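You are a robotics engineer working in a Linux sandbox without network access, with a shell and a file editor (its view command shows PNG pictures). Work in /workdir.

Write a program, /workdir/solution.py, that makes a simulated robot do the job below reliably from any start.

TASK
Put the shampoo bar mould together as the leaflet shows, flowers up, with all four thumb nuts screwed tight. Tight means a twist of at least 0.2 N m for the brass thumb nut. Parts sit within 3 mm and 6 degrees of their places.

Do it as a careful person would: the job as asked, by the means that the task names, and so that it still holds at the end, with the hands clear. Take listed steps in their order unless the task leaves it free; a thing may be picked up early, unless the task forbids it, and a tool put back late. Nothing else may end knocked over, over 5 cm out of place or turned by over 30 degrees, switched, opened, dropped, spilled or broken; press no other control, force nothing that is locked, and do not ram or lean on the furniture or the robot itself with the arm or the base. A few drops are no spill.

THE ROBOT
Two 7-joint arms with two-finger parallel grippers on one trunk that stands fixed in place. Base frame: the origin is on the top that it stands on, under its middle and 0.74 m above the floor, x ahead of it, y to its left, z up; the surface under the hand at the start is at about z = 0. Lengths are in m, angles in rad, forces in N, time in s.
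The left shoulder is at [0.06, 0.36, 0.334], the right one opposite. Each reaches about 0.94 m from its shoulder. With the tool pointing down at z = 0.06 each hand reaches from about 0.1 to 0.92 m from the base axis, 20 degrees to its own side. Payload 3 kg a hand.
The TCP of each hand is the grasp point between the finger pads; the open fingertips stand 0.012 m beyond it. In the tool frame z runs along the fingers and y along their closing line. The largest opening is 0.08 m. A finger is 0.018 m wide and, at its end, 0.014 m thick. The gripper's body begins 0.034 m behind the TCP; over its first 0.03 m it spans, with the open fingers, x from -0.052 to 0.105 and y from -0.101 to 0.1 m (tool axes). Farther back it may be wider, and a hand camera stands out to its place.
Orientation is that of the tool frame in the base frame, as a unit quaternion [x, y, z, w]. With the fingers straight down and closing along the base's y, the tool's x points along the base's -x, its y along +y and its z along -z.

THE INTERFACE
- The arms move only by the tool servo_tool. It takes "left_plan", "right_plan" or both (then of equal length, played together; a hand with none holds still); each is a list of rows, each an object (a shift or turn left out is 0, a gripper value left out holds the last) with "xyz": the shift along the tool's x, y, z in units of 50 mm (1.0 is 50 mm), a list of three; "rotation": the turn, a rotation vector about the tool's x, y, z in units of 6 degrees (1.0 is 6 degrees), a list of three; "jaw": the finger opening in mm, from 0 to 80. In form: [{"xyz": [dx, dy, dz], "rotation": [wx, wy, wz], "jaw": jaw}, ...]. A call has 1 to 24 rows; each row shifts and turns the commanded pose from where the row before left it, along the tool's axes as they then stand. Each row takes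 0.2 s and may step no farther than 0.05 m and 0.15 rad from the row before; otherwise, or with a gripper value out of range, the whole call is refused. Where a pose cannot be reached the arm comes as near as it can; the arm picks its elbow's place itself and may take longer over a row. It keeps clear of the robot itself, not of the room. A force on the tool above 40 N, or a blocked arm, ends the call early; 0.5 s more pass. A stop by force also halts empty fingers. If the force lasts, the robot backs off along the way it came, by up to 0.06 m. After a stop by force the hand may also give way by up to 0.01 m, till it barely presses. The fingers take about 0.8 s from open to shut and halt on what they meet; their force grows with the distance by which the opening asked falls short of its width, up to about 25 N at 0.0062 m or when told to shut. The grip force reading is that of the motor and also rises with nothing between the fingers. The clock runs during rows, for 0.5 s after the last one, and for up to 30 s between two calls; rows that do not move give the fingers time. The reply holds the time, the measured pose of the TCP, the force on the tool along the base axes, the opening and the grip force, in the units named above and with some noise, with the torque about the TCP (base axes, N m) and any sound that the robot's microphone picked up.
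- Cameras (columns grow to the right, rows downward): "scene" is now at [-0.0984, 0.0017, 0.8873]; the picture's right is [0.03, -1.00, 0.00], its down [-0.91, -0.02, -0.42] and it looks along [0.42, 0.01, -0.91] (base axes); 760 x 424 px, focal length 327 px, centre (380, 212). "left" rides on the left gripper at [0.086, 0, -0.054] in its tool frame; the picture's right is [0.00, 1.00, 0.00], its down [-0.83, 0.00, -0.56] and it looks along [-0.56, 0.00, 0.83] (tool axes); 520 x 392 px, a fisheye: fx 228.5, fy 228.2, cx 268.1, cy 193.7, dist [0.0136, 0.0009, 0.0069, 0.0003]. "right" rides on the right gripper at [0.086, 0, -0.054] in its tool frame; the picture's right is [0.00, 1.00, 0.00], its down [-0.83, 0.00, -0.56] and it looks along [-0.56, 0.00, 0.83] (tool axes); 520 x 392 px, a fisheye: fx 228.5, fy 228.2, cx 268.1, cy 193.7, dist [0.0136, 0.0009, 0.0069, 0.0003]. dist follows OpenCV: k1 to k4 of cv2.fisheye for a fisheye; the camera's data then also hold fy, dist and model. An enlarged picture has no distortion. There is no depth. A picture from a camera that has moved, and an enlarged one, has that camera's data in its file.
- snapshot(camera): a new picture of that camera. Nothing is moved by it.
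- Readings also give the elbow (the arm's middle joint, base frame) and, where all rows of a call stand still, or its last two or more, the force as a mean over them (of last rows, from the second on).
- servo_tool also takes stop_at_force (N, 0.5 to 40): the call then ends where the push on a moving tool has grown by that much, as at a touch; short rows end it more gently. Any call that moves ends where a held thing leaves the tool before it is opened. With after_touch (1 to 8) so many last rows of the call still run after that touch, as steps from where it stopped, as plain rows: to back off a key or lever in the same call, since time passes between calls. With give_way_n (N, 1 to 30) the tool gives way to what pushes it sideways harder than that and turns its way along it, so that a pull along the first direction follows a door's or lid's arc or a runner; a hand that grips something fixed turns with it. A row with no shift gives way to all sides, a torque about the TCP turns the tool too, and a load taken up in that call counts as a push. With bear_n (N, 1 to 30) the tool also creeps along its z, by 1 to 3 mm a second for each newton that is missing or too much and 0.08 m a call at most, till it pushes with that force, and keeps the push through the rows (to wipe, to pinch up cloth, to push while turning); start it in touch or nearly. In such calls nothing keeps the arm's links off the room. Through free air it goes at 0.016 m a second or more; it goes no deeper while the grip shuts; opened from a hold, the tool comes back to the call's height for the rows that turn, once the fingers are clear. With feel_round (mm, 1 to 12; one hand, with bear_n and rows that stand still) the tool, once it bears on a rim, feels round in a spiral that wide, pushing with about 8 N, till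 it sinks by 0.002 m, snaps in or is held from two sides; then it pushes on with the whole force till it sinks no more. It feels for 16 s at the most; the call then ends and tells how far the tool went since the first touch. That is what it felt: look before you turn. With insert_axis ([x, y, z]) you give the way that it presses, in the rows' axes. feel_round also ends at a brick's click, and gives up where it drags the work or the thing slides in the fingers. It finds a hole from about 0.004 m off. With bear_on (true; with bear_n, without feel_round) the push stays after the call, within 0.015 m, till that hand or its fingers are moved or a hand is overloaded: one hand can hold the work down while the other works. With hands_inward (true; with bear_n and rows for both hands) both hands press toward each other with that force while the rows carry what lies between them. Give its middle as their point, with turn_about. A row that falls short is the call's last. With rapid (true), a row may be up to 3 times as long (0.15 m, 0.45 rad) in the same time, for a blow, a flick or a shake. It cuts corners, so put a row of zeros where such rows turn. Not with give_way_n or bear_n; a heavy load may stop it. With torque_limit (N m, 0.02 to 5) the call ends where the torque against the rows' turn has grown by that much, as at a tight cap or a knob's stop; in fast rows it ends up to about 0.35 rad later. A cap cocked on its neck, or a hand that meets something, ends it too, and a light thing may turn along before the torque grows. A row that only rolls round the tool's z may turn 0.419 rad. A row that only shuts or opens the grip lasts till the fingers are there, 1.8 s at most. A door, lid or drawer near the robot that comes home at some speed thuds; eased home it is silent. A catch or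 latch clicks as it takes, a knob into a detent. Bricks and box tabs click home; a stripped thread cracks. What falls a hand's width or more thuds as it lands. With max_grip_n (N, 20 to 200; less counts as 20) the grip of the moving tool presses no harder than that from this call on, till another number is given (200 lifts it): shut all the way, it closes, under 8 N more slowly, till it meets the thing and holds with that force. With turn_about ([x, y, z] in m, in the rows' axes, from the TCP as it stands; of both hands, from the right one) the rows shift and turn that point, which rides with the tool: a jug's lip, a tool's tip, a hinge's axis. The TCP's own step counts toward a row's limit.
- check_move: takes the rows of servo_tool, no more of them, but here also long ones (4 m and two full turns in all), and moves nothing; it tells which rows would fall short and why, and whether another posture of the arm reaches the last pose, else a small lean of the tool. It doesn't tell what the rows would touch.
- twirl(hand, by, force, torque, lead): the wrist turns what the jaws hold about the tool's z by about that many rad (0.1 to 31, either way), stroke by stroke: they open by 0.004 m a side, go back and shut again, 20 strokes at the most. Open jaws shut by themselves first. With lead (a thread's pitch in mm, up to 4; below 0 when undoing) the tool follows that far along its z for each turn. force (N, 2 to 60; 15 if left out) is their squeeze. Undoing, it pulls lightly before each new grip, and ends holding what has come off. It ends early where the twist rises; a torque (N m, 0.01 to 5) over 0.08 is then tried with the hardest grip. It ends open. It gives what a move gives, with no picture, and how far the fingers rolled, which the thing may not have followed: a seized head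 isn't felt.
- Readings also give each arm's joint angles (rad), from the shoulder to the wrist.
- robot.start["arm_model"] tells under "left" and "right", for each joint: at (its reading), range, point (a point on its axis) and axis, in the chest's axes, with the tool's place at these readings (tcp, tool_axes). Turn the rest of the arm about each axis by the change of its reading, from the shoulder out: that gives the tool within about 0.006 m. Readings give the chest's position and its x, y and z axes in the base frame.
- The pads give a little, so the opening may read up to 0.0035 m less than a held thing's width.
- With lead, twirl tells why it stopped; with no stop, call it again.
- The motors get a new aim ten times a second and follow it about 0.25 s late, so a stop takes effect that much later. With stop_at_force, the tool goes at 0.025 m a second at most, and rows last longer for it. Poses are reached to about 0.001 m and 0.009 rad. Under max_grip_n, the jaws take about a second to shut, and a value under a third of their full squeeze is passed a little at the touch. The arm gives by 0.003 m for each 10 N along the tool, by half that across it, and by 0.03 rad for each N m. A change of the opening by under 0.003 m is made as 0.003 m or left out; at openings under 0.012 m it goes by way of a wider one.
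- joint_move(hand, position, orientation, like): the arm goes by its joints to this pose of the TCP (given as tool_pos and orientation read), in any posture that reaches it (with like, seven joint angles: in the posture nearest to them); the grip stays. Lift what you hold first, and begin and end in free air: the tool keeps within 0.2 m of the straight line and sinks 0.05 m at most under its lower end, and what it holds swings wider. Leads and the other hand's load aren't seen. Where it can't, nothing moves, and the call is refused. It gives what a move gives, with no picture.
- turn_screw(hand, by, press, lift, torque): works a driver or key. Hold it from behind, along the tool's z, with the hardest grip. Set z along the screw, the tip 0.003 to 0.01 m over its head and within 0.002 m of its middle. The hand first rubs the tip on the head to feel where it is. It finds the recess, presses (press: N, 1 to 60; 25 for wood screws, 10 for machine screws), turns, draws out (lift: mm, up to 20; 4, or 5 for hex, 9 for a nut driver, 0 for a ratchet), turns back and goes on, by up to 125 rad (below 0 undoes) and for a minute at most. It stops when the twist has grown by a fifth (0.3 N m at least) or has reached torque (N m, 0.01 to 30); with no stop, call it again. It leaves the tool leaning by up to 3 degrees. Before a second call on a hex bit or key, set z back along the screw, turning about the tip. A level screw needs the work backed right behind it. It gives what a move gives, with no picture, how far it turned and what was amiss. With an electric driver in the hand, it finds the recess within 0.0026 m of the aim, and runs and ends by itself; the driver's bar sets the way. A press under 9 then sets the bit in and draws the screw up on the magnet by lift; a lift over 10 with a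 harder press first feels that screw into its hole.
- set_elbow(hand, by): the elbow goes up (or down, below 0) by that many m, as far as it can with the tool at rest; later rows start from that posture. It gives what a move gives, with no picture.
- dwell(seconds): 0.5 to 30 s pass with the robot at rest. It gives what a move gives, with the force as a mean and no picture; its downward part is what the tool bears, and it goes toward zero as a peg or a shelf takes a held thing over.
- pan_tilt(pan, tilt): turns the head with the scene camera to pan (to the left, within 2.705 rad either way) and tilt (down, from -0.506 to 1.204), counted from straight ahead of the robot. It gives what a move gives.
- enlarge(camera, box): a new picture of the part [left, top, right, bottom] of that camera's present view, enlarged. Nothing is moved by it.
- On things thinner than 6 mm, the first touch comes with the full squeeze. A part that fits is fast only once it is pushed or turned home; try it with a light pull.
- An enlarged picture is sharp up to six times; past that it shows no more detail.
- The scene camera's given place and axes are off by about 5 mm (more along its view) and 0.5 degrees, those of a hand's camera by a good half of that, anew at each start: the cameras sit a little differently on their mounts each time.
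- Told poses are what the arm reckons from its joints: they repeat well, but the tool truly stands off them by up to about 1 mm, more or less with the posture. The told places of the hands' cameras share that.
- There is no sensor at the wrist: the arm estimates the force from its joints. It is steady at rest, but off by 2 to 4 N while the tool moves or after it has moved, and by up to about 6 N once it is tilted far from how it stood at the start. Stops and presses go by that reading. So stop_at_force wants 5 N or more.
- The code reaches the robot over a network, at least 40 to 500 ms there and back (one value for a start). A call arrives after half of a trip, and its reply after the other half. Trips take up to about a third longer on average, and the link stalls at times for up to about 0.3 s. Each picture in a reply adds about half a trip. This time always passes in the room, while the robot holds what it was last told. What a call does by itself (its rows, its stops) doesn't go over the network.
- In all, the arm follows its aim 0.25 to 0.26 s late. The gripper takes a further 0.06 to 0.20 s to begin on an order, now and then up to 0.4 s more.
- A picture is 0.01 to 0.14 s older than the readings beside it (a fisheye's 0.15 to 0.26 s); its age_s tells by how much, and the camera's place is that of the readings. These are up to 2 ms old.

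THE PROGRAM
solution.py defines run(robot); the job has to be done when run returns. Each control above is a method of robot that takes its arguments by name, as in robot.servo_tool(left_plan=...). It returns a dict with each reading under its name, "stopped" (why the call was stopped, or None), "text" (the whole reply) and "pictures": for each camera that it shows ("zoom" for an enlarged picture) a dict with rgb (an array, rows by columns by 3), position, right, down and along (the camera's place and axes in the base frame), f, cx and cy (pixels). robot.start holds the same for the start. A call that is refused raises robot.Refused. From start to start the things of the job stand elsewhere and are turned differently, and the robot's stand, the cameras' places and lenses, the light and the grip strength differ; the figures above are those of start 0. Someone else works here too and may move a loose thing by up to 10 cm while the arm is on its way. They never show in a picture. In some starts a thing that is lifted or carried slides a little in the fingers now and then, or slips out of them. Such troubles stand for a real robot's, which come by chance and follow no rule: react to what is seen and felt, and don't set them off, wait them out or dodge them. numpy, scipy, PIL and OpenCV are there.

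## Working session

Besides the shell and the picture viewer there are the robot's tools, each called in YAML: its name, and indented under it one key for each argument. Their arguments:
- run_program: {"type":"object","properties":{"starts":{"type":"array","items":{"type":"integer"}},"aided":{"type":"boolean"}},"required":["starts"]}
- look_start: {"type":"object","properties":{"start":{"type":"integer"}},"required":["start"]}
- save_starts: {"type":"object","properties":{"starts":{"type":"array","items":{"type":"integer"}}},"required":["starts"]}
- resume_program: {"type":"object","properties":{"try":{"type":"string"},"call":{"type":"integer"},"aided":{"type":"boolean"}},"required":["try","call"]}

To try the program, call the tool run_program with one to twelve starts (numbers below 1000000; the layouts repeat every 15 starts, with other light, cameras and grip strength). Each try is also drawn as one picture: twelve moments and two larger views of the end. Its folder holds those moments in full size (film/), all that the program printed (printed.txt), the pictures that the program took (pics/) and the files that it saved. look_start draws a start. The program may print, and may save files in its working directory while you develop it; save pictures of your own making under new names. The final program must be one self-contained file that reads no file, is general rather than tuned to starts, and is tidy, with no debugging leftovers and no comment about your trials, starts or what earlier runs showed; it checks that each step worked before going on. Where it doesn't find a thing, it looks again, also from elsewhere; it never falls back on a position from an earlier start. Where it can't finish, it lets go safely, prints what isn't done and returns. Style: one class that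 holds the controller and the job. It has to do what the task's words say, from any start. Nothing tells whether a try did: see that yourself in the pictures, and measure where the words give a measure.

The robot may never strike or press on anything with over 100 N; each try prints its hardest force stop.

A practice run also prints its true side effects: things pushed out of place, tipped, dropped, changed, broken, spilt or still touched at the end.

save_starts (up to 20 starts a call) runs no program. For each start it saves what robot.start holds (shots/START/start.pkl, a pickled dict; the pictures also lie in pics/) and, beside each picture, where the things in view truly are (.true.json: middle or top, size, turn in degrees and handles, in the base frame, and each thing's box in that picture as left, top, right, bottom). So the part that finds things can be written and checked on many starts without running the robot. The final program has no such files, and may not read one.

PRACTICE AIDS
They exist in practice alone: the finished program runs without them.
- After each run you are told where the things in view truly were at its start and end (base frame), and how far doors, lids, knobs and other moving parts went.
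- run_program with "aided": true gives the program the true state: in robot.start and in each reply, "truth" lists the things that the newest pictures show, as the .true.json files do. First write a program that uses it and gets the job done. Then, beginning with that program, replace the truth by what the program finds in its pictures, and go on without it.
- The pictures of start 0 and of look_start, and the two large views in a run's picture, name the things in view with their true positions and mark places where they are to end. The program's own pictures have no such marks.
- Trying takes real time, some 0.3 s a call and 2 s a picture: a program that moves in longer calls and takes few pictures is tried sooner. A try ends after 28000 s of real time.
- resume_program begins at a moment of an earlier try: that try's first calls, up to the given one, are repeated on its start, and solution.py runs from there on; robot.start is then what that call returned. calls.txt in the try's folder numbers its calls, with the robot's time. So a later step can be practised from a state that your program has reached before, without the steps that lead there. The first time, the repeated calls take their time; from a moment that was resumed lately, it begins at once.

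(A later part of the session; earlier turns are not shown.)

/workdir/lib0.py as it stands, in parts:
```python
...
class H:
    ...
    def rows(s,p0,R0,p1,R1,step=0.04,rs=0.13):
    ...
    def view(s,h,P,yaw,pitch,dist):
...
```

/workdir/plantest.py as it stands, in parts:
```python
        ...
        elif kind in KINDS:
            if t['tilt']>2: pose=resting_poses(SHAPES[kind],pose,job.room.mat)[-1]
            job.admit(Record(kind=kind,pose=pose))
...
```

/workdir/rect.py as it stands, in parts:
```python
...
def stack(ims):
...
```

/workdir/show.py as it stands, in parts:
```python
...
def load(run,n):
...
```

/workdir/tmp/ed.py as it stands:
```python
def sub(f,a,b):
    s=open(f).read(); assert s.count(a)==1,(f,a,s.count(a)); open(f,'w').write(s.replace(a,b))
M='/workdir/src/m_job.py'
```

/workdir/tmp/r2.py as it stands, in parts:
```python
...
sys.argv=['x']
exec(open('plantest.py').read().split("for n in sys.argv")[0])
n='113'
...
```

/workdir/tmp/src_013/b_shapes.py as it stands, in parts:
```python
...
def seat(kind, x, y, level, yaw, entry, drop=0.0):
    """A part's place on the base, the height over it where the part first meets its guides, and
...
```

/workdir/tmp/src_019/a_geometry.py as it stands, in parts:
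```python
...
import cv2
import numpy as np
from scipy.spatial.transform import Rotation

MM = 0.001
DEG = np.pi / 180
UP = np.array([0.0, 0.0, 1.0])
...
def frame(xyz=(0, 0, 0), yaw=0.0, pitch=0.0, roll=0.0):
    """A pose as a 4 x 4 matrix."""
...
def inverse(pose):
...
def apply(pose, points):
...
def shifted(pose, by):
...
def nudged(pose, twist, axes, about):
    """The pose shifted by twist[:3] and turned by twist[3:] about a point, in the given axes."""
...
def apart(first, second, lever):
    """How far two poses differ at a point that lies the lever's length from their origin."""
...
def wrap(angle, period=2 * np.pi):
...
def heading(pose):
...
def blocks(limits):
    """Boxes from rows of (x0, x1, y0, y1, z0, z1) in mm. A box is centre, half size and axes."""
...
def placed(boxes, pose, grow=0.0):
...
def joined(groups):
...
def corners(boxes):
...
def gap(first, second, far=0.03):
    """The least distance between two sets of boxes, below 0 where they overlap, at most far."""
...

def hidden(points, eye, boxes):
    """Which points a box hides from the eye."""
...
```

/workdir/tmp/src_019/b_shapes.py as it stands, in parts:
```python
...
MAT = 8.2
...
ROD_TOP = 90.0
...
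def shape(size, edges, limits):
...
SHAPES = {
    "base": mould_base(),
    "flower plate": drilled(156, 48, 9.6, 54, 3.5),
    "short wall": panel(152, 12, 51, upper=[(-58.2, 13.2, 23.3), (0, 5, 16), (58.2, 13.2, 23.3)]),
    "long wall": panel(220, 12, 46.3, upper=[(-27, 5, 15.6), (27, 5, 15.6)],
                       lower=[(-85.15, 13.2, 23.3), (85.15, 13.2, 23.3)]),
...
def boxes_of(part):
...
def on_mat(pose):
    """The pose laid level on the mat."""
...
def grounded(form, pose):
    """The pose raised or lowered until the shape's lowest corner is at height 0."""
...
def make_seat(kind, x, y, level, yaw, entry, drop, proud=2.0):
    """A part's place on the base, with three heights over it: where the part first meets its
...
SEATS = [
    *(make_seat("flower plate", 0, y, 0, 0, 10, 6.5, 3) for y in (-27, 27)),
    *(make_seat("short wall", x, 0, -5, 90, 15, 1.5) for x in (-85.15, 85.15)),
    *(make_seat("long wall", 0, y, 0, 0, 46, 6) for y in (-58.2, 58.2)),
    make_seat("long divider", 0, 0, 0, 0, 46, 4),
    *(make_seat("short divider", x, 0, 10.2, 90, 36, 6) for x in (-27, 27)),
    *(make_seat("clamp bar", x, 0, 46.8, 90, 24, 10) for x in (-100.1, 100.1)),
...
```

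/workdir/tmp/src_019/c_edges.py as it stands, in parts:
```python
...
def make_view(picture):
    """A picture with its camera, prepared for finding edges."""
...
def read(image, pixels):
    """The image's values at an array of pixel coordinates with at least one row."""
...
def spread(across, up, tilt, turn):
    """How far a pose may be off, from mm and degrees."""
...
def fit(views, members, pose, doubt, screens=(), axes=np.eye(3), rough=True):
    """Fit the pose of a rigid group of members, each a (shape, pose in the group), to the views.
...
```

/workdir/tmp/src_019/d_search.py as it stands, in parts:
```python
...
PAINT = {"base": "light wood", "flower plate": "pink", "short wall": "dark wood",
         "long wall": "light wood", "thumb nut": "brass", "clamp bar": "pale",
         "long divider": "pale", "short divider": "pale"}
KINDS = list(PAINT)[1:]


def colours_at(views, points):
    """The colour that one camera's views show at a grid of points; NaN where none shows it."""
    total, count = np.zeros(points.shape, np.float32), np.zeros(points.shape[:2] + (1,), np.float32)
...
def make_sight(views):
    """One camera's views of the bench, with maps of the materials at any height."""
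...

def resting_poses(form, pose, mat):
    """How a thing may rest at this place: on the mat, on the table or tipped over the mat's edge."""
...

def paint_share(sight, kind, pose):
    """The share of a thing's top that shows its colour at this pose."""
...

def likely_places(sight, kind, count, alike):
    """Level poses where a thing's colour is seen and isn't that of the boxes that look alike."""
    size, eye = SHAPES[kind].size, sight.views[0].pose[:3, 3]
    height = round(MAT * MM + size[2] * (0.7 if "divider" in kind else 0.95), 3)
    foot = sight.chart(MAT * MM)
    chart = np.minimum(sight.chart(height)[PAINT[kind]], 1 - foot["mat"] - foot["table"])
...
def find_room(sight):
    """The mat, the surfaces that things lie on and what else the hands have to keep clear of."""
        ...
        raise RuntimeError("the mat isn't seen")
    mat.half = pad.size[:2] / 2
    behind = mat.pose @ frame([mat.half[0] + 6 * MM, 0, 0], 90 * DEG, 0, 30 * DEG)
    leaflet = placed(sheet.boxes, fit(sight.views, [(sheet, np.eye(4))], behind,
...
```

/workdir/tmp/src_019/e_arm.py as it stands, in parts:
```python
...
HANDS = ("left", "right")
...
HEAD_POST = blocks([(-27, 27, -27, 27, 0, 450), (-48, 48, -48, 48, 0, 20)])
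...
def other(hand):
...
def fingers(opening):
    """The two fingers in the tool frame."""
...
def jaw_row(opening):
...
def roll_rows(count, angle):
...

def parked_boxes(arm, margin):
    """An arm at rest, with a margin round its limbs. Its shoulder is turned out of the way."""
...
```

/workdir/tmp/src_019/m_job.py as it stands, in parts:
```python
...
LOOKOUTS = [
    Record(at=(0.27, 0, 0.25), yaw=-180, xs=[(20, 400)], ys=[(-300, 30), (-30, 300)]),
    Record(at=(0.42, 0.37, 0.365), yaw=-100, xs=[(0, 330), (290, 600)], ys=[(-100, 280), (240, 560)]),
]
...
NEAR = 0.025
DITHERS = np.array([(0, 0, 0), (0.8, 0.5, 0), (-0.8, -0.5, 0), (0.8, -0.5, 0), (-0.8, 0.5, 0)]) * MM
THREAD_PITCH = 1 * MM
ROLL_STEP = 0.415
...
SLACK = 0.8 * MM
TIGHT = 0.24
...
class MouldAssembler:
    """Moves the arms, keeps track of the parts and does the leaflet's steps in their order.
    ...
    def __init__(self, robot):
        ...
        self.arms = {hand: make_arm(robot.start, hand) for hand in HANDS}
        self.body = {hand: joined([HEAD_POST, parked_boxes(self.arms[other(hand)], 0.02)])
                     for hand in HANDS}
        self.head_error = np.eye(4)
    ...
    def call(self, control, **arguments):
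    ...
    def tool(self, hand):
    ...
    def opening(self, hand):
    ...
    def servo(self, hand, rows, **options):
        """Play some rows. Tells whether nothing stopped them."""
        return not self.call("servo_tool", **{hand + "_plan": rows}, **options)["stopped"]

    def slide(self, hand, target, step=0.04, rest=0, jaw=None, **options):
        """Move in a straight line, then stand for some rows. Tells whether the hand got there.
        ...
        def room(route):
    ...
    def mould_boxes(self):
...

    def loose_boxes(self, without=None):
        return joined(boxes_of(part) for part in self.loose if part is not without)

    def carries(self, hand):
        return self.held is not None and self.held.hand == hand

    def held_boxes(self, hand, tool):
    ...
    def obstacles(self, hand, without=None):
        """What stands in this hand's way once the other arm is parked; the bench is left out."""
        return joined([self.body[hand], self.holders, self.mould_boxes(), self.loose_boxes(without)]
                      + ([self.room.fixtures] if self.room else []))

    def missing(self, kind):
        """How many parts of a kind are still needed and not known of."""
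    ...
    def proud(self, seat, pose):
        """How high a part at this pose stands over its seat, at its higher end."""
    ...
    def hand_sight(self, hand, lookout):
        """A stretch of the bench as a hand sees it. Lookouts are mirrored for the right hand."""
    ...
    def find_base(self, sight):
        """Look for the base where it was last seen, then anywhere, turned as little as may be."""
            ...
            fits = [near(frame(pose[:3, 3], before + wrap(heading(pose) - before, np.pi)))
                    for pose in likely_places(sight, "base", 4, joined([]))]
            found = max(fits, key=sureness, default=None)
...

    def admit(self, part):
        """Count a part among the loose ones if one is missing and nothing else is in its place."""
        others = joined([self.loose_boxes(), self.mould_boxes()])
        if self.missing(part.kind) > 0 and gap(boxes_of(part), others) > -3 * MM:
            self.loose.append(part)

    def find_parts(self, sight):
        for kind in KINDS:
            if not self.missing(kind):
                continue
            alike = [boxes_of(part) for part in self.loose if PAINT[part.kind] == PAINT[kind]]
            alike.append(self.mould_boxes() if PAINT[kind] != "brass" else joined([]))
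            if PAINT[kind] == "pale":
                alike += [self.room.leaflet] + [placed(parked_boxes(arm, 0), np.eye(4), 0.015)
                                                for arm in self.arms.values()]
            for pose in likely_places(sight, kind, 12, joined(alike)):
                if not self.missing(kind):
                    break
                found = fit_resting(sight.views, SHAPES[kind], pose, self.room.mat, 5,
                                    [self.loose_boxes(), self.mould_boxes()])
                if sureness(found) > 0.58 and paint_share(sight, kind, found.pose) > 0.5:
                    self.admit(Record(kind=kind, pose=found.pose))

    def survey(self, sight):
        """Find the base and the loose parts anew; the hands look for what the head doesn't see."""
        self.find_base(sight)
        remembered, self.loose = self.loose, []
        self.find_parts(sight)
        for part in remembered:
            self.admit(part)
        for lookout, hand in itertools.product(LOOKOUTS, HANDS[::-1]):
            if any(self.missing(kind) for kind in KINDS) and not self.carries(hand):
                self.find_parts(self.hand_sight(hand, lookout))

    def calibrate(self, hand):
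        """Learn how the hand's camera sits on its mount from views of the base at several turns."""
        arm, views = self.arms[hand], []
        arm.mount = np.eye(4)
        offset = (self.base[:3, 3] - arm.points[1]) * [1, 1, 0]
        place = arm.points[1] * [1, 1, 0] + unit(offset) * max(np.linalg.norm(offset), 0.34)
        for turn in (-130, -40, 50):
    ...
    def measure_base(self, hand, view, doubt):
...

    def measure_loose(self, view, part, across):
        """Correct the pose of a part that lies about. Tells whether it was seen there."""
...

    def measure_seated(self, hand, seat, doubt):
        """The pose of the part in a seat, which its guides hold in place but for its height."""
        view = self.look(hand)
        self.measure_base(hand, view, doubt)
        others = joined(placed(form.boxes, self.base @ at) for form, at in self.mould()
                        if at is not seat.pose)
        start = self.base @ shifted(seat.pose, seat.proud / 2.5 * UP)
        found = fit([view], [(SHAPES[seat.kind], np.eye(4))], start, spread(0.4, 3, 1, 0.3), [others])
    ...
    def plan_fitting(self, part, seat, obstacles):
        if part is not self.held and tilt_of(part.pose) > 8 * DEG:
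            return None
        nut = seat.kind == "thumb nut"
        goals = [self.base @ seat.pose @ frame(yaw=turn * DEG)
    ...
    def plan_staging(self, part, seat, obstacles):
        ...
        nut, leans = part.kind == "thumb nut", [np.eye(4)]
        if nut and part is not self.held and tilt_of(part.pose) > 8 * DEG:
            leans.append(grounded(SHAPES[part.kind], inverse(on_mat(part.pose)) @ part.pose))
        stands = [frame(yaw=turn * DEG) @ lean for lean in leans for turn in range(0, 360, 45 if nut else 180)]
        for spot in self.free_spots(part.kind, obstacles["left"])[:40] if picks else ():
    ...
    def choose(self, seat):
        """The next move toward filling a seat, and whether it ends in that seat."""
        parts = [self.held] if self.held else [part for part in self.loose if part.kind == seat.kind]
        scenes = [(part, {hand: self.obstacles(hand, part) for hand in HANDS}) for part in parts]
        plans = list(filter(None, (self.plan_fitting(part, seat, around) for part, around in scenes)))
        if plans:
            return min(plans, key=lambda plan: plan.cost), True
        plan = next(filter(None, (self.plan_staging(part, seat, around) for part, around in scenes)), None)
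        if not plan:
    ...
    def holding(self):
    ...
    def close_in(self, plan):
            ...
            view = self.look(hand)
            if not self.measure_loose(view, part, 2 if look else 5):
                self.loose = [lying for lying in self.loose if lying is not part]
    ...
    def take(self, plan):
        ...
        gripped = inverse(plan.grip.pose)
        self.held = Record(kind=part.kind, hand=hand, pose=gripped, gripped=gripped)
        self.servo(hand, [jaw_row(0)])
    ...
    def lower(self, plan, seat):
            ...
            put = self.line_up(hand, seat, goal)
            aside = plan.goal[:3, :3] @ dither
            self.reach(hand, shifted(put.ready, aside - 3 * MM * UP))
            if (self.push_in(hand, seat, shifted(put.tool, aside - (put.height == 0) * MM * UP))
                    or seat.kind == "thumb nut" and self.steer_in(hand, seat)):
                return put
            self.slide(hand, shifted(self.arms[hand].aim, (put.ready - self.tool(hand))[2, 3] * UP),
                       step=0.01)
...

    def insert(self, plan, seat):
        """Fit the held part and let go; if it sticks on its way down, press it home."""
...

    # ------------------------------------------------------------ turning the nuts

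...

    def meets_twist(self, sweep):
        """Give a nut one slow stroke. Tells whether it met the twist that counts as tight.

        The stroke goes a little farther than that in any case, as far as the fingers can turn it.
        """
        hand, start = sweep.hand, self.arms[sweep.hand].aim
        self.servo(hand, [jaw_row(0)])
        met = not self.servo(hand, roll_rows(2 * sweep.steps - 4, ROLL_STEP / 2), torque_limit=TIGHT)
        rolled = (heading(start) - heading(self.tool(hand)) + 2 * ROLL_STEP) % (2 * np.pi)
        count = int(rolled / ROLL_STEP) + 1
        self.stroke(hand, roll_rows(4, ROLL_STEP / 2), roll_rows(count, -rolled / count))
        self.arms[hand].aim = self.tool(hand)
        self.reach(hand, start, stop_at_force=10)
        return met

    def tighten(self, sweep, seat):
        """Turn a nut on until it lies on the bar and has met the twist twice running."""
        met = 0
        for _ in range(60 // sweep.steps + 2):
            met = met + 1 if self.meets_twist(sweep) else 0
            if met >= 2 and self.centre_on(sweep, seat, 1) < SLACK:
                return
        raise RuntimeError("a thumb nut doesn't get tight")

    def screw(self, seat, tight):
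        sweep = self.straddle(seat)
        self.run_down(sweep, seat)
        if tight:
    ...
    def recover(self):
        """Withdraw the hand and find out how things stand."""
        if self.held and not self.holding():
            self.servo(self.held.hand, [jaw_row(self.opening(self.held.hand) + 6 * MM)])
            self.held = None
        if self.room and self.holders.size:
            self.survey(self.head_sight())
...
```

```bash
cd /workdir && export PYTHONPATH=$PYTHONPATH:.:tmp && cat > tmp/e1.py <<'EOF'
from ed import *
A='/workdir/src/a_geometry.py'; B='/workdir/src/b_shapes.py'; D='/workdir/src/d_search.py'; E='/workdir/src/e_arm.py'
sub(A,'''import numpy as np
from scipy''','''import numpy as np
from scipy.optimize import linprog
from scipy''')
s=open(A).read(); i=s.index('def hidden(')
open(A,'w').write(s[:i]+'''def first_hits(starts, rays, boxes):
    """How many of its lengths each ray goes before it meets a box; infinite if it meets none."""
    first = np.full(np.broadcast(starts, rays).shape[0], np.inf)
    for box in boxes:
        axes = box[6:].reshape(3, 3)
        start, step = (starts - box[:3]) @ axes, rays @ axes + 1e-12
        near, far = (-box[3:6] - start) / step, (box[3:6] - start) / step
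        enter, leave = np.minimum(near, far).max(1), np.maximum(near, far).min(1)
        first = np.where((enter < leave) & (leave > 0), np.minimum(first, enter), first)
    return first


def hidden(points, eye, boxes):
    """Which points a box hides from the eye."""
    return first_hits(eye, points - eye, boxes) < 1


''')
sub(B,'make_seat("short divider", x, 0, 10.2, 90, 36, 6)','make_seat("short divider", x, 0, 10.7, 90, 35.5, 5.5)')

s=open(D).read(); i=s.index('def resting_poses('); j=s.index('def paint_share(')
open(D,'w').write(s[:i]+'''def settled(form, pose, supports):
    """The pose in which a thing comes to rest when it is lowered onto the supports at this place."""
    flat, half = frame(apply(pose, form.middle) * [1, 1, 0], heading(pose)), form.size[:2] / 2
    lines = [np.linspace(-side, side, 15 + int(side / 2 / MM)) * 0.99 for side in half]
    grid = np.stack(np.meshgrid(*lines, 0), -1).reshape(-1, 3)
    floor = np.maximum(1 - first_hits(apply(flat, grid) + UP, -UP, supports), 0)
    lift = floor - first_hits(grid, UP, form.boxes)
    solid = np.isfinite(lift)
    plane = np.column_stack([grid[solid, :2], np.ones(solid.sum())])
    *slope, height = linprog(UP, -plane, -lift[solid], bounds=[(-0.65, 0.65)] * 2 + [(0, None)]).x
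    tilt = frame(pitch=-np.arcsin(slope[0]), roll=np.arcsin(slope[1]))
    return shifted(flat @ tilt, (height * UP - flat[:3, :3] @ apply(tilt, form.middle) * [1, 1, 0]))


def distinct(form, poses):
    kept = []
    for pose in poses:
        if all(apart(pose, known, form.size[0] / 2) > 5 * MM + form.size[0] / 30 or
               abs(pose[2, 3] - known[2, 3]) > 2 * MM for known in kept):
            kept.append(pose)
    return kept


def resting_poses(form, pose, supports):
    """How a thing may rest about this place: on the bench, or wholly or partly on other things."""
    reach = np.linalg.norm(form.size) / 2 + 5 * MM
    column = placed(blocks([(-1, 1, -1, 1, 0, ROD_TOP)]), frame(pose[:3, 3] * [1, 1, 0]))
    supports = supports[[gap(column, box[None], reach) < reach for box in supports]]
    tops, poses = corners(supports)[..., 2].max(1), []
    for ceiling, aside in itertools.product(CEILINGS, ASIDES):
        poses.append(settled(form, shifted(pose, aside), supports[tops < ceiling]))
    return [pose for pose in distinct(form, poses) if gap(placed(form.boxes, pose), supports) > -6 * MM]


def tilt_of(pose):
    return np.arccos(min(pose[2, 2], 1))


def raised(pose):
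    return pose[2, 3] > (MAT + 3) * MM


def sureness(found):
    """How well a picture bears out a fit, as a whole and in the least sure of its level ways."""
    return (found.support + found.by_axis[[0, 1, 5]].min()) / 2 * min(found.amount / 25, 1)


def fit_resting(views, form, starts, across, screens, steady=False):
    """The best fit of a thing from some poses that it may rest in, of which the first is favoured.

    A steady fit also favours that the thing is still exactly in the first pose.
    """
    def near(start, rough=True):
        tilt = tilt_of(start) / DEG
        doubt = spread(across, 1 if tilt > 1 or raised(start) else 0.4, tilt * form.size[0] + 0.4,
                       across / 2)
        axes = frame(yaw=heading(start))[:3, :3]
        return fit(views, [(form, np.eye(4))], start, doubt, screens, axes, rough)

    fits = [near(starts[0], False)] * steady + [near(start) for start in starts]
    best = max(fits, key=lambda found: sureness(found) + 0.1 * (found is fits[0]))
    if best.support > 0.45 and best.by_axis[0] < 0.55:
        slid = [near(best.pose @ frame([steps * across * MM, 0, 0])) for steps in (-2, -1, 1, 2)]
        best = max([best] + slid, key=lambda found: sureness(found) + 0.05 * (found is best))
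    return best


'''+s[j:])
sub(D,'''KINDS = list(PAINT)[1:]
''','''KINDS = list(PAINT)[1:]
FLOORS = np.array([MAT, 33, 74]) * MM
CEILINGS = np.array([MAT + 1, 39, 90]) * MM
ASIDES = np.array([(0, 0, 0), (5, 0, 0), (-5, 0, 0), (0, 5, 0), (0, -5, 0)]) * MM
''')
sub(D,'def likely_places(sight, kind, count, alike):','def likely_places(sight, kind, floor, count, alike):')
sub(D,'''round(MAT * MM + size[2] * (0.7 if "divider" in kind else 0.95), 3)
    foot = sight.chart(MAT * MM)''','''round(floor + size[2] * (0.7 if "divider" in kind else 0.95), 3)
    foot = sight.chart(floor)''')
sub(E,'''def parked_boxes(arm, margin):''','''def keep_out(arm):
    """The round space at an arm's foot that the robot doesn't let the other hand into."""
    return joined(placed(blocks([(-104, 104, -28, 28, 0, 200)]), frame(arm.points[1] * [1, 1, 0], turn * DEG))
                  for turn in range(0, 180, 30))


def parked_boxes(arm, margin):''')
EOF
python tmp/e1.py && tail -c 300 src/a_geometry.py | cat -A | tail -5; tail -c 100 tmp/src_019/a_geometry.py | cat -A | tail -4;  head -c 100 src/b_shapes.py
```

```text
def hidden(points, eye, boxes):$
    """Which points a box hides from the eye."""$
    return first_hits(eye, points - eye, boxes) < 1$
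$
$
        covered |= (enter < leave) & (enter < 1) & (leave > 0)$
    return covered$
$
$
# ---------------------------------------------------------------- the kit, in mm
# A part's frame l
```

```bash
cd /workdir && export PYTHONPATH=$PYTHONPATH:.:tmp && cat > tmp/e2.py <<'EOF'
from ed import *
A='/workdir/src/a_geometry.py'; B='/workdir/src/b_shapes.py'; D='/workdir/src/d_search.py'; E='/workdir/src/e_arm.py'
s=open(D).read(); i=s.index('def distinct('); j=s.index('def resting_poses(')
open(D,'w').write(s[:i]+'''def distinct(form, poses):
    """The poses, without those in which a thing lies as high and as tipped as in an earlier one."""
    heights = np.array([corners(placed(form.boxes, pose))[..., 2].ravel() for pose in poses])
    return [pose for index, pose in enumerate(poses)
            if np.all(np.abs(heights[:index] - heights[index]).max(1) > 2 * MM)]


'''+s[j:])
sub(D,'''    mat.half = pad.size[:2] / 2
''','''    mat = Record(pose=frame(mat.pose[:3, 3] * [1, 1, 0], heading(mat.pose)), half=pad.size[:2] / 2)
''')
sub(M,'''        self.body = {hand: joined([HEAD_POST, parked_boxes(self.arms[other(hand)], 0.02)])
                     for hand in HANDS}''','''        self.body = {other(hand): joined([HEAD_POST, keep_out(arm), parked_boxes(arm, 0.022)])
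                     for hand, arm in self.arms.items()}''')
sub(M,'''        """Play some rows. Tells whether nothing stopped them."""
        return not self.call("servo_tool", **{hand + "_plan": rows}, **options)["stopped"]''','''        """Play some rows. Tells whether nothing stopped them and none fell short."""
        reply = self.call("servo_tool", **{hand + "_plan": rows}, **options)
        return not reply["stopped"] and "out of reach" not in reply["text"]''')
sub(M,'''DITHERS = np.array([(0, 0, 0), (0.8, 0.5, 0), (-0.8, -0.5, 0), (0.8, -0.5, 0), (-0.8, 0.5, 0)]) * MM
''','''DITHERS = [np.array([0.8 * along * MM, 0.5 * across * MM, 0, 1.5 * across * DEG, 0, 0])
           for along, across in ((0, 0), (1, 1), (-1, -1), (1, -1), (-1, 1))]
''')
sub(M,'''            aside = plan.goal[:3, :3] @ dither
            self.reach(hand, shifted(put.ready, aside - 3 * MM * UP))
            if (self.push_in(hand, seat, shifted(put.tool, aside - (put.height == 0) * MM * UP))
                    or seat.kind == "thumb nut" and self.steer_in(hand, seat)):
                return put
''','''            start, end = (nudged(shifted(pose, -depth * UP), dither, plan.goal[:3, :3], pose[:3, 3])
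                          for pose, depth in ((put.ready, 3 * MM), (put.tool, (put.height == 0) * MM)))
            self.reach(hand, start)
            if self.push_in(hand, seat, end) or seat.kind == "thumb nut" and self.steer_in(hand, seat):
                return put
''')
sub(M,'likely_places(sight, "base", 4, joined([]))','likely_places(sight, "base", FLOORS[0], 4, joined([]))')
s=open(M).read(); i=s.index('    def admit('); j=s.index('    def calibrate(')
open(M,'w').write(s[:i]+'''    def admit(self, part):
        """Count a part among the loose ones if one is missing and nothing else is in its place."""
        overlap = min(SHAPES[part.kind].size[1] / 2 - 4 * MM, 5 * MM)
        if self.missing(part.kind) > 0 and gap(boxes_of(part), self.things()) > -overlap:
            self.loose.append(part)

    def look_alikes(self, kind, floor):
        """The known things that a search for a kind of part at this height could take for one."""
        alike = [boxes_of(part) for part in self.loose if PAINT[part.kind] == PAINT[kind]]
        alike += [placed(SHAPES[seat.kind].boxes, self.base @ seat.pose) for seat in SEATS[:self.fitted]
                  if PAINT[seat.kind] == PAINT[kind]]
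        if floor == FLOORS[0] and PAINT[kind] != "brass":
            alike.append(self.mould_boxes())
        if PAINT[kind] == "pale":
            alike += [self.room.leaflet] + [placed(parked_boxes(arm, 0), np.eye(4), 0.015)
                                            for arm in self.arms.values()]
        return joined(alike)

    def find_parts(self, sight):
        """Search the bench for the missing parts, and then the tops of the things on it."""
        for floor, kind in itertools.product(FLOORS, KINDS):
            if not self.missing(kind):
                continue
            form = SHAPES[kind]
            for place in likely_places(sight, kind, floor, 12, self.look_alikes(kind, floor)):
                starts = self.missing(kind) and [
                    pose for pose in resting_poses(form, place, joined([self.room.bench, self.things()]))
                    if floor == FLOORS[0] or raised(pose)]
                found = starts and fit_resting(sight.views, form, starts, 5, [self.things()])
                if found and sureness(found) > 0.58 and paint_share(sight, kind, found.pose) > 0.5:
                    self.admit(Record(kind=kind, pose=found.pose))

    def survey(self, sight):
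        """Find the base and the loose parts anew; the hands look for what the head doesn't see."""
        self.find_base(sight)
        remembered = [part for part in self.loose if not raised(part.pose)]
        self.loose = [part for part in self.loose if raised(part.pose)]
        self.find_parts(sight)
        for part in remembered:
            self.admit(part)
        for lookout, hand in itertools.product(LOOKOUTS, HANDS[::-1]):
            if any(self.missing(kind) for kind in KINDS) and not self.carries(hand):
                self.find_parts(self.hand_sight(hand, lookout))

'''+s[j:])
sub(M,'''    def loose_boxes(self, without=None):
        return joined(boxes_of(part) for part in self.loose if part is not without)
''','''    def loose_boxes(self, without=None):
        return joined(boxes_of(part) for part in self.loose if part is not without)

    def things(self, without=None):
        return joined([self.mould_boxes(), self.loose_boxes(without)])
''')
sub(M,'''        return joined([self.body[hand], self.holders, self.mould_boxes(), self.loose_boxes(without)]
''','''        return joined([self.body[hand], self.holders, self.things(without)]
''')
s=open(M).read(); i=s.index('    def measure_loose('); j=s.index('    def measure_seated(')
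open(M,'w').write(s[:i]+'''    def measure_loose(self, view, part, across, steady=False):
        """Correct the pose of a part that lies about. Tells whether it was seen there."""
        form, others = SHAPES[part.kind], self.things(part)
        starts = [part.pose] + resting_poses(form, part.pose, joined([self.room.bench, others]))
        found = fit_resting([view], form, distinct(form, starts), across, [others, self.holders], steady)
        seen = sureness(found) > (0.3 if part.kind == "thumb nut" else 0.45)
        if seen:
            part.pose = found.pose
        return seen

    def measure_held(self, view):
        """Find how the part sits in the fingers: as gripped, unless it slid. Tells if it was seen."""
        held, thin = self.held, SHAPES[self.held.kind].size[1] < 15 * MM
        firm, slid = (fit([view], [(SHAPES[held.kind], np.eye(4))], view.tool @ held.gripped,
                          np.array([3 * MM, 0.4 * MM, give * MM, 0.4 * DEG, give * DEG, 0.4 * DEG]),
                          [self.mould_boxes()], view.tool[:3, :3]) for give in (0.5 if thin else 1.5, 4))
        found = slid if slid.support > firm.support + 0.08 else firm
        if found.support < 0.4:
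            return False
        held.pose = inverse(view.tool) @ found.pose
        if found is slid:
            held.gripped = held.pose
        return True

'''+s[j:])
sub(M,'''        self.measure_base(hand, view, doubt)
        self.measure_held(view)
''','''        self.measure_base(hand, view, doubt)
        if not self.measure_held(view):
            raise RuntimeError(f"the {self.held.kind} isn't seen in the hand")
''')
sub(M,'self.measure_loose(view, part, 2 if look else 5):','self.measure_loose(view, part, 2 if look else 5, steady=look > 0):')
sub(M,'''        if part is not self.held and tilt_of(part.pose) > 8 * DEG:
            return None
''','''        if part.troubles > 1 and "divider" not in part.kind if part is self.held else tilt_of(part.pose) > 8 * DEG:
            return None
''')
sub(M,'''        if nut and part is not self.held and tilt_of(part.pose) > 8 * DEG:
            leans.append(grounded(SHAPES[part.kind], inverse(on_mat(part.pose)) @ part.pose))
''','''        lying = part.lay if part is self.held else part.pose
        if nut and tilt_of(lying) > 8 * DEG:
            leans.append(grounded(SHAPES[part.kind], inverse(on_mat(lying)) @ lying))
''')
sub(M,'''        """The next move toward filling a seat, and whether it ends in that seat."""
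        parts = [self.held] if self.held else [part for part in self.loose if part.kind == seat.kind]
''','''        """The next move toward filling a seat, and whether it ends in that seat.

        A part that lies on the mould or on another part goes first.
        """
        parts = [part for part in self.loose if part.kind == seat.kind]
        parts = [self.held] if self.held else [part for part in parts if raised(part.pose)] or parts
''')
sub(M,'''Record(kind=part.kind, hand=hand, pose=gripped, gripped=gripped)''','''Record(kind=part.kind, hand=hand, pose=gripped, gripped=gripped, lay=part.pose, troubles=0)''')
s=open(M).read(); i=s.index('    def insert('); j=s.index('    # ------------------------------------------------------------ turning the nuts')
open(M,'w').write(s[:i]+'''    def press_home(self, hand, seat, put, force):
        """Press on a part with the shut fingers. Gives how high over its seat they felt it."""
        clear = self.arms[hand].aim
        self.servo(hand, [jaw_row(0)])
        self.slide(hand, shifted(put.tool, -put.height * UP), step=0.005, stop_at_force=force)
        tips = corners(placed(fingers(0), inverse(self.base @ seat.pose) @ self.tool(hand)))
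        self.reach(hand, clear, jaw=put.opening, rest=2)
        return tips[..., 2].min() - SHAPES[seat.kind].size[2]

    def insert(self, plan, seat):
        """Fit the held part and let go; if it sticks on its way down, press it home."""
        hand, put = plan.hand, self.lower(plan, seat)
        self.release(hand, put.opening)
        pose = self.measure_seated(hand, seat, 1)
        height = self.proud(seat, pose)
        for force in (10, 20):
            if height > seat.proud:
                felt = self.press_home(hand, seat, put, force)
                pose = self.measure_seated(hand, seat, 1)
                height = np.clip(felt, self.proud(seat, pose) - 4 * MM, self.proud(seat, pose))
        if height > seat.proud + MM:
            self.loose.append(Record(kind=seat.kind, pose=pose))
            raise RuntimeError(f"the {seat.kind} doesn't sit in its place")
        self.fitted += 1

'''+s[j:])
s=open(M).read(); i=s.index('    def meets_twist('); j=s.index('    def screw(')
open(M,'w').write(s[:i]+'''    def meets_twist(self, sweep):
        """Give a nut one slow stroke. Tells whether it met the twist that counts as tight.

        The twist is felt only roughly, so the stroke then goes on, till the fingers slip on the nut.
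        """
        hand, start, step = sweep.hand, self.arms[sweep.hand].aim, ROLL_STEP / 2
        self.servo(hand, [jaw_row(0)])
        met = not self.servo(hand, roll_rows(2 * sweep.steps - 2, step), torque_limit=TIGHT)
        rolled = wrap(heading(start) - heading(self.tool(hand)) - 2) + 2
        more = int(np.clip(round(2 * sweep.steps - rolled / step), 1, 8))
        rolled += more * step
        count = int(rolled / ROLL_STEP) + 1
        self.stroke(hand, roll_rows(more, step), roll_rows(count, -rolled / count))
        self.arms[hand].aim = self.tool(hand)
        self.reach(hand, start, stop_at_force=10)
        return met

    def tighten(self, sweep, seat):
        """Turn a nut on until it lies on the bar and has met the twist in several strokes running."""
        met = 0
        for _ in range(90 // sweep.steps + 2):
            met = met + 1 if self.meets_twist(sweep) else 0
            if met * min(sweep.steps, 4) >= 12 and self.centre_on(sweep, seat, 1) < SLACK:
                return
        raise RuntimeError("a thumb nut doesn't get tight")

'''+s[j:])
sub(M,'''        if self.held and not self.holding():
            self.servo(self.held.hand, [jaw_row(self.opening(self.held.hand) + 6 * MM)])
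            self.held = None
''','''        if self.held and self.holding():
            self.held.troubles += 1
        elif self.working:
            self.held = None
            self.servo(self.working, [jaw_row(self.opening(self.working) + 6 * MM)])
''')
EOF
python tmp/e2.py && ./build.sh log
```

```text
1841 solution.py
```

```bash
cd /workdir && export PYTHONPATH=$PYTHONPATH:.:tmp && cat > tmp/e3.py <<'EOF'
from ed import *
sub(M,'''        if part.troubles > 1 and "divider" not in part.kind if part is self.held else tilt_of(part.pose) > 8 * DEG:
            return None
''','''        """A move straight to the seat; none for a tipped part or one that is better gripped anew."""
        if part is self.held and part.troubles > 1 and "divider" not in part.kind:
            return None
        if part is not self.held and tilt_of(part.pose) > 8 * DEG:
            return None
''')
sub(M,'''        elif self.working:
            self.held = None
            self.servo(self.working, [jaw_row(self.opening(self.working) + 6 * MM)])
''','''        elif self.held or self.working and self.reading[self.working + "_grip_force"] > 5:
            self.held = None
            self.servo(self.working, [jaw_row(self.opening(self.working) + 6 * MM)])
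''')
sub('plantest.py','resting_poses(SHAPES[kind],pose,job.room.mat)[-1]','min(resting_poses(SHAPES[kind],pose,job.room.bench),key=lambda p:abs(tilt_of(p)/DEG-t["tilt"]))')
EOF
python tmp/e3.py && (python plantest.py 106 107 108 109 111 112 113 > tmp/p1.txt & python plantest.py 114 115 116 117 119 0 5 13 > tmp/p2.txt; wait; cat tmp/p1.txt tmp/p2.txt)
```

```text
106 missing ['thumb nut'] err 0.8 12.5s
106 r:4.2 l:12.3 lo14:2.9 lo14p-12:5.1 lo14:2.7 ro14:2.5 rr9:5.0 ro27:3.7 ro-27:2.9 l:3.7 lo-14p12:5.8 l:0.1 Tl10 l:1.3 Tl10 l:2.6 Tl10 r:5.0 Tr5 18.3s worst 3.7
107 missing [] err 1.4 10.1s
107 ro14:5.6 l:12.0 r:4.3 lp12:4.9 r:3.0 r:1.7 rr6:7.2 ro27:3.7 ro27:2.6 lp12:6.4 lo27:3.8 r:3.4 Tr5 l:4.1 Tl10 l:6.1 Tl10 STAGE[ 195. -315.]->[268. 310.]lp45r-9:17.7 r:7.6 Tr10 18.6s worst 3.4
108 missing [] err 0.9 9.0s
108 r:4.2 r:12.8 r:4.8 l:3.0 lo14:1.1 l:3.5 lo-42r-9:7.7 ro27:5.1 ro-27:2.8 ro42p12:11.2 l:5.0 r:8.3 Tr10 STAGE[ 213. -192.]->[398.  -9.]l:1.5 r:2.8 Tr10 l:1.5 Tl10 l:2.9 Tl10 35.8s worst 10.0
109 missing [] err 5.6 10.7s
109 lo14:7.1 lo-42:10.7 l:3.0 lo14:2.8 l:1.9 l:0.3 lo-14r-6:8.3 lo-27:2.6 lo27:2.6 l:2.5 lo27:4.0 l:0.0 Tl10 l:0.1 Tl10 STAGE[  58. -233.]->[358. 271.]rp45:17.3 r:0.0 Tr10 STAGE[71. 43.]->[358. 271.]lp15:9.9 l:0.7 Tl10 14.5s worst 2.2
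111 missing ['clamp bar'] err 8.4 14.9s
111 r:4.2 l:12.6 l:2.7 lo14p12:6.1 r:2.1 r:0.1 rr9:6.3 ro27:3.6 ro-27:3.1 l:3.8 STAGE[435. 518.]->[314. 313.]lo27p12r-9:10.4 r:3.9 l:1.5 Tl10 l:0.1 Tl10 STAGE[ 249. -315.]->[394. 272.]lp-15:4.2 r:6.4 Tr5 l:3.8 Tl10 24.9s worst 3.8
112 missing [] err 2.6 10.4s
112 l:4.2 l:10.9 l:2.1 l:0.3 l:2.1 ro14:2.2 ro14r9:5.4 ro27:3.6 ro-27:2.8 l:4.0 l:2.2 l:0.4 Tl10 r:5.5 Tr10 l:2.5 Tl10 l:5.8 Tl10 17.4s worst 3.9
113 missing [] err 14.9 10.3s
113 ro14:5.0 l:11.4 l:2.0 l:1.7 l:1.7 l:0.4 lr-9:8.3 lo-27:2.5 lo-27:3.1 l:2.2 l:2.3 l:2.9 Tl10 l:1.2 Tl10 l:3.1 Tl10 l:4.5 Tl10 14.9s worst 2.8
114 missing [] err 1.3 10.1s
114 l:5.4 l:10.7 lo14:3.1 lo14:1.0 STAGE[401. 299.]->[ 238. -170.]lo110p-12:8.1 l:0.0 l:0.5 lo14r-6:7.5 lo-27:2.6 lo27:2.5 lo-27:3.8 l:2.8 l:0.8 Tl10 r:2.7 Tr10 STAGE[  63. -120.]->[358. -50.]lp35:8.6 l:0.1 Tl10 STAGE[ 113. -210.]->[358. -50.]lp-25:6.3 r:2.4 Tr10 20.4s worst 3.9
115 missing [] err 2.9 9.3s
115 ro14:5.2 l:11.8 l:1.9 l:1.2 l:1.8 lo-27:1.5 lr-6:6.5 lo-27:2.5 lo-27:3.0 l:2.2 l:2.2 l:2.5 Tl10 l:4.1 Tl10 STAGE[ 268. -156.]->[278. 210.]lp-25:7.4 r:2.7 Tr10 STAGE[ 259. -401.]->[238. 210.]rp-25r9:10.0 r:1.3 Tr10 14.7s worst 2.5
116 missing [] err 1.0 8.2s
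116 l:4.2 l:10.9 r:3.2 l:2.7 l:1.8 lo14:1.0 lr-9:5.7 lo-27:2.7 lo-27:2.6 lo-14p12:5.9 lo14:4.5 l:0.3 Tl10 r:4.2 Tr5 l:1.6 Tl10 l:0.0 Tl10 17.3s worst 2.7
117 missing [] err 2.2 7.9s
117 ro14:5.5 l:12.1 l:2.1 lo14:0.9 l:2.1 l:0.3 lr-6:6.9 lo-27:2.6 lo27:2.5 l:2.5 l:2.3 r:2.3 Tr10 l:1.5 Tl10 l:2.8 Tl10 STAGE[ 203. -254.]->[238. 310.]lp45:14.3 r:5.5 Tr10 15.2s worst 2.8
119 missing [] err 2.6 12.8s
119 r:4.2 l:12.1 l:2.2 l:0.6 STAGE[357. 307.]->[398. 391.]ro-110:18.3 lo27:3.6 ro-27:6.1 ro27r6:8.1 ro27:3.6 ro-27:2.8 l:3.7 STAGE[417. 515.]->[358. -89.]lo-14:1.4 l:2.5 l:0.1 Tl10 l:0.1 Tl10 r:2.1 Tr10 STAGE[ 144. -198.]->[318. -49.]lp-15:5.1 l:0.1 Tl10 21.3s worst 3.3
0 r:5.1 l:12.0 lo14:2.9 r:2.7 r:0.7 r:0.0 rr6:9.0 ro27:3.6 ro-27:2.8 l:3.8 lo42:4.8 l:0.3 Tl10 l:2.0 Tl10 STAGE[ 240. -320.]->[357. 271.]lp-15:4.6 r:1.9 Tr10 STAGE[ 125. -241.]->[357. 271.]lp-25:10.3 l:0.7 Tl10 21.8s worst 3.6
5 r:4.7 l:11.9 l:2.1 lo14:1.0 l:1.9 lo-27:1.9 lr-9:5.5 lo-27:2.5 lo-27:2.5 l:2.4 l:2.2 STAGE[ 246. -110.]->[437. 221.]lp-15:4.3 r:1.5 Tr10 l:2.6 Tl10 l:2.3 Tl10 STAGE[ 119. -213.]->[437. 221.]lp-25:6.9 l:0.2 Tl10 21.5s worst 3.1
13 ro14:4.9 l:12.1 r:3.3 l:2.9 l:1.9 l:0.3 lr-6:8.1 lo-27:2.7 lo-27:2.5 lp24:7.5 l:3.0 r:2.6 Tr10 STAGE[ 244. -106.]->[397. 271.]l:1.9 r:2.1 Tr10 l:1.6 Tl10 l:4.1 Tl10 28.7s worst 4.9
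```

```bash
cd /workdir && export PYTHONPATH=$PYTHONPATH:.:tmp && cat > tmp/surv.py <<'EOF'
import sys
from show import *
old=len(sys.argv)>1 and sys.argv[1]=='old'
if old:
    exec(''.join(open(f).read() for f in sorted(glob.glob('/workdir/tmp/src_019/[a-x]_*.py'))))
C=pickle.load(open('tmp/colours.pkl','rb'))
NAMES = {"mould base": "base", "brass thumb nut": "thumb nut"}
st=pickle.load(open('shots/0/start.pkl','rb'))
for run in sorted(C):
    if '014_' not in run: continue
    job=MouldAssembler(Record(start=st)); T=time.time()
    views=[make_view(load(run,k)) for k in range(2,6)]
    for v in views: v.pose=inverse(C[run]['G'])@v.pose
    s=make_sight(views); job.room=find_room(s)
    job.find_base(s); job.find_parts(s); truth=C[run]['truth']
    out=[]
    for p in job.loose:
        c=apply(p.pose,SHAPES[p.kind].middle)
        t=min((t for t in truth if NAMES.get(t['name'],t['name'])==p.kind),key=lambda t:np.linalg.norm(c-t['centre']))
        e=(t['centre']-c)*1000
        if np.linalg.norm(e)>2 or abs(tilt_of(p.pose)/DEG-t['tilt'])>3: out.append('%s %s tilt %.0f/%.0f at %s'%(p.kind,e.round(1),tilt_of(p.pose)/DEG,t['tilt'],(c[:2]*1000).round()))
    print(run[-3:],'missing',[k for k in KINDS if job.missing(k)],out,'%.1fs'%(time.time()-T),flush=True)
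EOF
(python tmp/surv.py old > tmp/p1.txt & python tmp/surv.py > tmp/p2.txt; wait; cat tmp/p1.txt; echo; cat tmp/p2.txt)
```

```text
106 missing ['thumb nut'] [] 7.3s
107 missing [] [] 8.1s
108 missing [] [] 7.5s
109 missing [] ['thumb nut [ 2.6  0.5 -0.6] tilt 23/38 at [ 196. -169.]'] 6.9s
111 missing ['clamp bar'] ['flower plate [ 1.7 -6.3  0.1] tilt 1/0 at [ 426. -142.]', 'flower plate [ 1.7 -4.9  0.2] tilt 1/0 at [426. -65.]', 'thumb nut [-2.  -8.1 -0. ] tilt 0/0 at [ 249. -315.]', 'thumb nut [-1.8 -3.2 -0.2] tilt 0/0 at [211. -61.]', 'thumb nut [-1.1 -4.1 -0.2] tilt 0/0 at [ 247. -116.]', 'thumb nut [-2.6 -4.2 -0. ] tilt 0/0 at [ 157. -179.]', 'clamp bar [ 0.2 -7.  -0. ] tilt 0/0 at [ 308. -143.]', 'long divider [ 2.7 -3.4  0.1] tilt 1/0 at [490. 113.]', 'short divider [ 2.  -7.   0.3] tilt 0/0 at [ 426. -198.]', 'short divider [ 2.2 -7.9  0.3] tilt 0/0 at [ 426. -244.]'] 8.9s
112 missing [] ['thumb nut [-0.3  1.7  2. ] tilt 0/16 at [ 311. -301.]'] 7.3s
113 missing ['thumb nut'] ['flower plate [-0.1  2.3 -0.1] tilt 0/0 at [ 428. -250.]', 'flower plate [-0.1  2.  -0. ] tilt 0/0 at [ 428. -172.]', 'thumb nut [-0.   2.5 -0.2] tilt 0/0 at [ 219. -242.]', 'thumb nut [ 0.   2.9 -0.2] tilt 0/0 at [ 249. -294.]', 'clamp bar [ 0.2  2.4 -0.2] tilt 1/0 at [ 308. -252.]', 'long divider [-6.1  0.5 -0.2] tilt 0/0 at [499.   9.]', 'short divider [-0.2  2.7  0.4] tilt 0/0 at [ 428. -308.]', 'short divider [-0.3  3.   0.3] tilt 0/0 at [ 428. -355.]'] 8.1s
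114 missing [] [] 7.5s
115 missing [] ['thumb nut [-0.7  1.9  2. ] tilt 0/16 at [ 259. -401.]'] 7.5s
116 missing [] [] 7.5s
117 missing [] ['thumb nut [-0.3 -0.  -1.7] tilt 22/16 at [ 199. -254.]'] 6.9s
119 missing [] ['thumb nut [-0.3  0.5 -1.7] tilt 22/15 at [ 198. -153.]'] 8.7s

106 missing ['thumb nut'] [] 14.1s
107 missing [] [] 10.5s
108 missing [] [] 9.6s
109 missing [] ['thumb nut [4.6 0.9 3. ] tilt 0/38 at [ 194. -170.]'] 10.8s
111 missing ['clamp bar'] ['flower plate [ 1.7 -6.3  0.1] tilt 1/0 at [ 426. -142.]', 'flower plate [ 1.7 -4.9  0.2] tilt 1/0 at [426. -65.]', 'thumb nut [-2.  -8.1 -0. ] tilt 0/0 at [ 249. -315.]', 'thumb nut [-1.8 -3.2 -0.2] tilt 0/0 at [211. -61.]', 'thumb nut [-1.1 -4.1 -0.2] tilt 0/0 at [ 247. -116.]', 'thumb nut [-2.6 -4.2 -0. ] tilt 0/0 at [ 157. -179.]', 'clamp bar [ 0.2 -7.  -0. ] tilt 0/0 at [ 308. -143.]', 'long divider [ 2.7 -3.4  0.1] tilt 1/0 at [490. 113.]', 'short divider [ 2.  -6.9  0.4] tilt 0/0 at [ 426. -198.]', 'short divider [ 2.  -7.9  0.4] tilt 0/0 at [ 426. -244.]'] 17.2s
112 missing [] ['thumb nut [-0.2  1.7  2. ] tilt 0/16 at [ 311. -301.]'] 9.9s
113 missing [] ['flower plate [-0.1  2.3 -0.1] tilt 0/0 at [ 428. -250.]', 'flower plate [-0.1  2.  -0. ] tilt 0/0 at [ 428. -172.]', 'thumb nut [-0.   2.5 -0.2] tilt 0/0 at [ 219. -242.]', 'thumb nut [ 0.   2.9 -0.2] tilt 0/0 at [ 249. -294.]', 'thumb nut [  4.9  -1.4 -14. ] tilt 0/0 at [ 214. -239.]', 'clamp bar [ 0.2  2.4 -0.2] tilt 1/0 at [ 308. -252.]', 'long divider [-6.1  0.5 -0.2] tilt 0/0 at [499.   9.]', 'short divider [-0.2  2.7  0.4] tilt 0/0 at [ 428. -308.]', 'short divider [-0.4  3.1  0.3] tilt 1/0 at [ 428. -355.]'] 9.8s
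114 missing [] [] 8.7s
115 missing [] ['thumb nut [-0.8  1.9  2. ] tilt 0/16 at [ 259. -401.]'] 6.7s
116 missing [] [] 6.9s
117 missing [] ['thumb nut [-0.9 -0.1 -2. ] tilt 27/16 at [ 200. -254.]'] 6.5s
119 missing [] ['thumb nut [1.4 0.9 2. ] tilt 0/15 at [ 197. -153.]'] 8.8s
```

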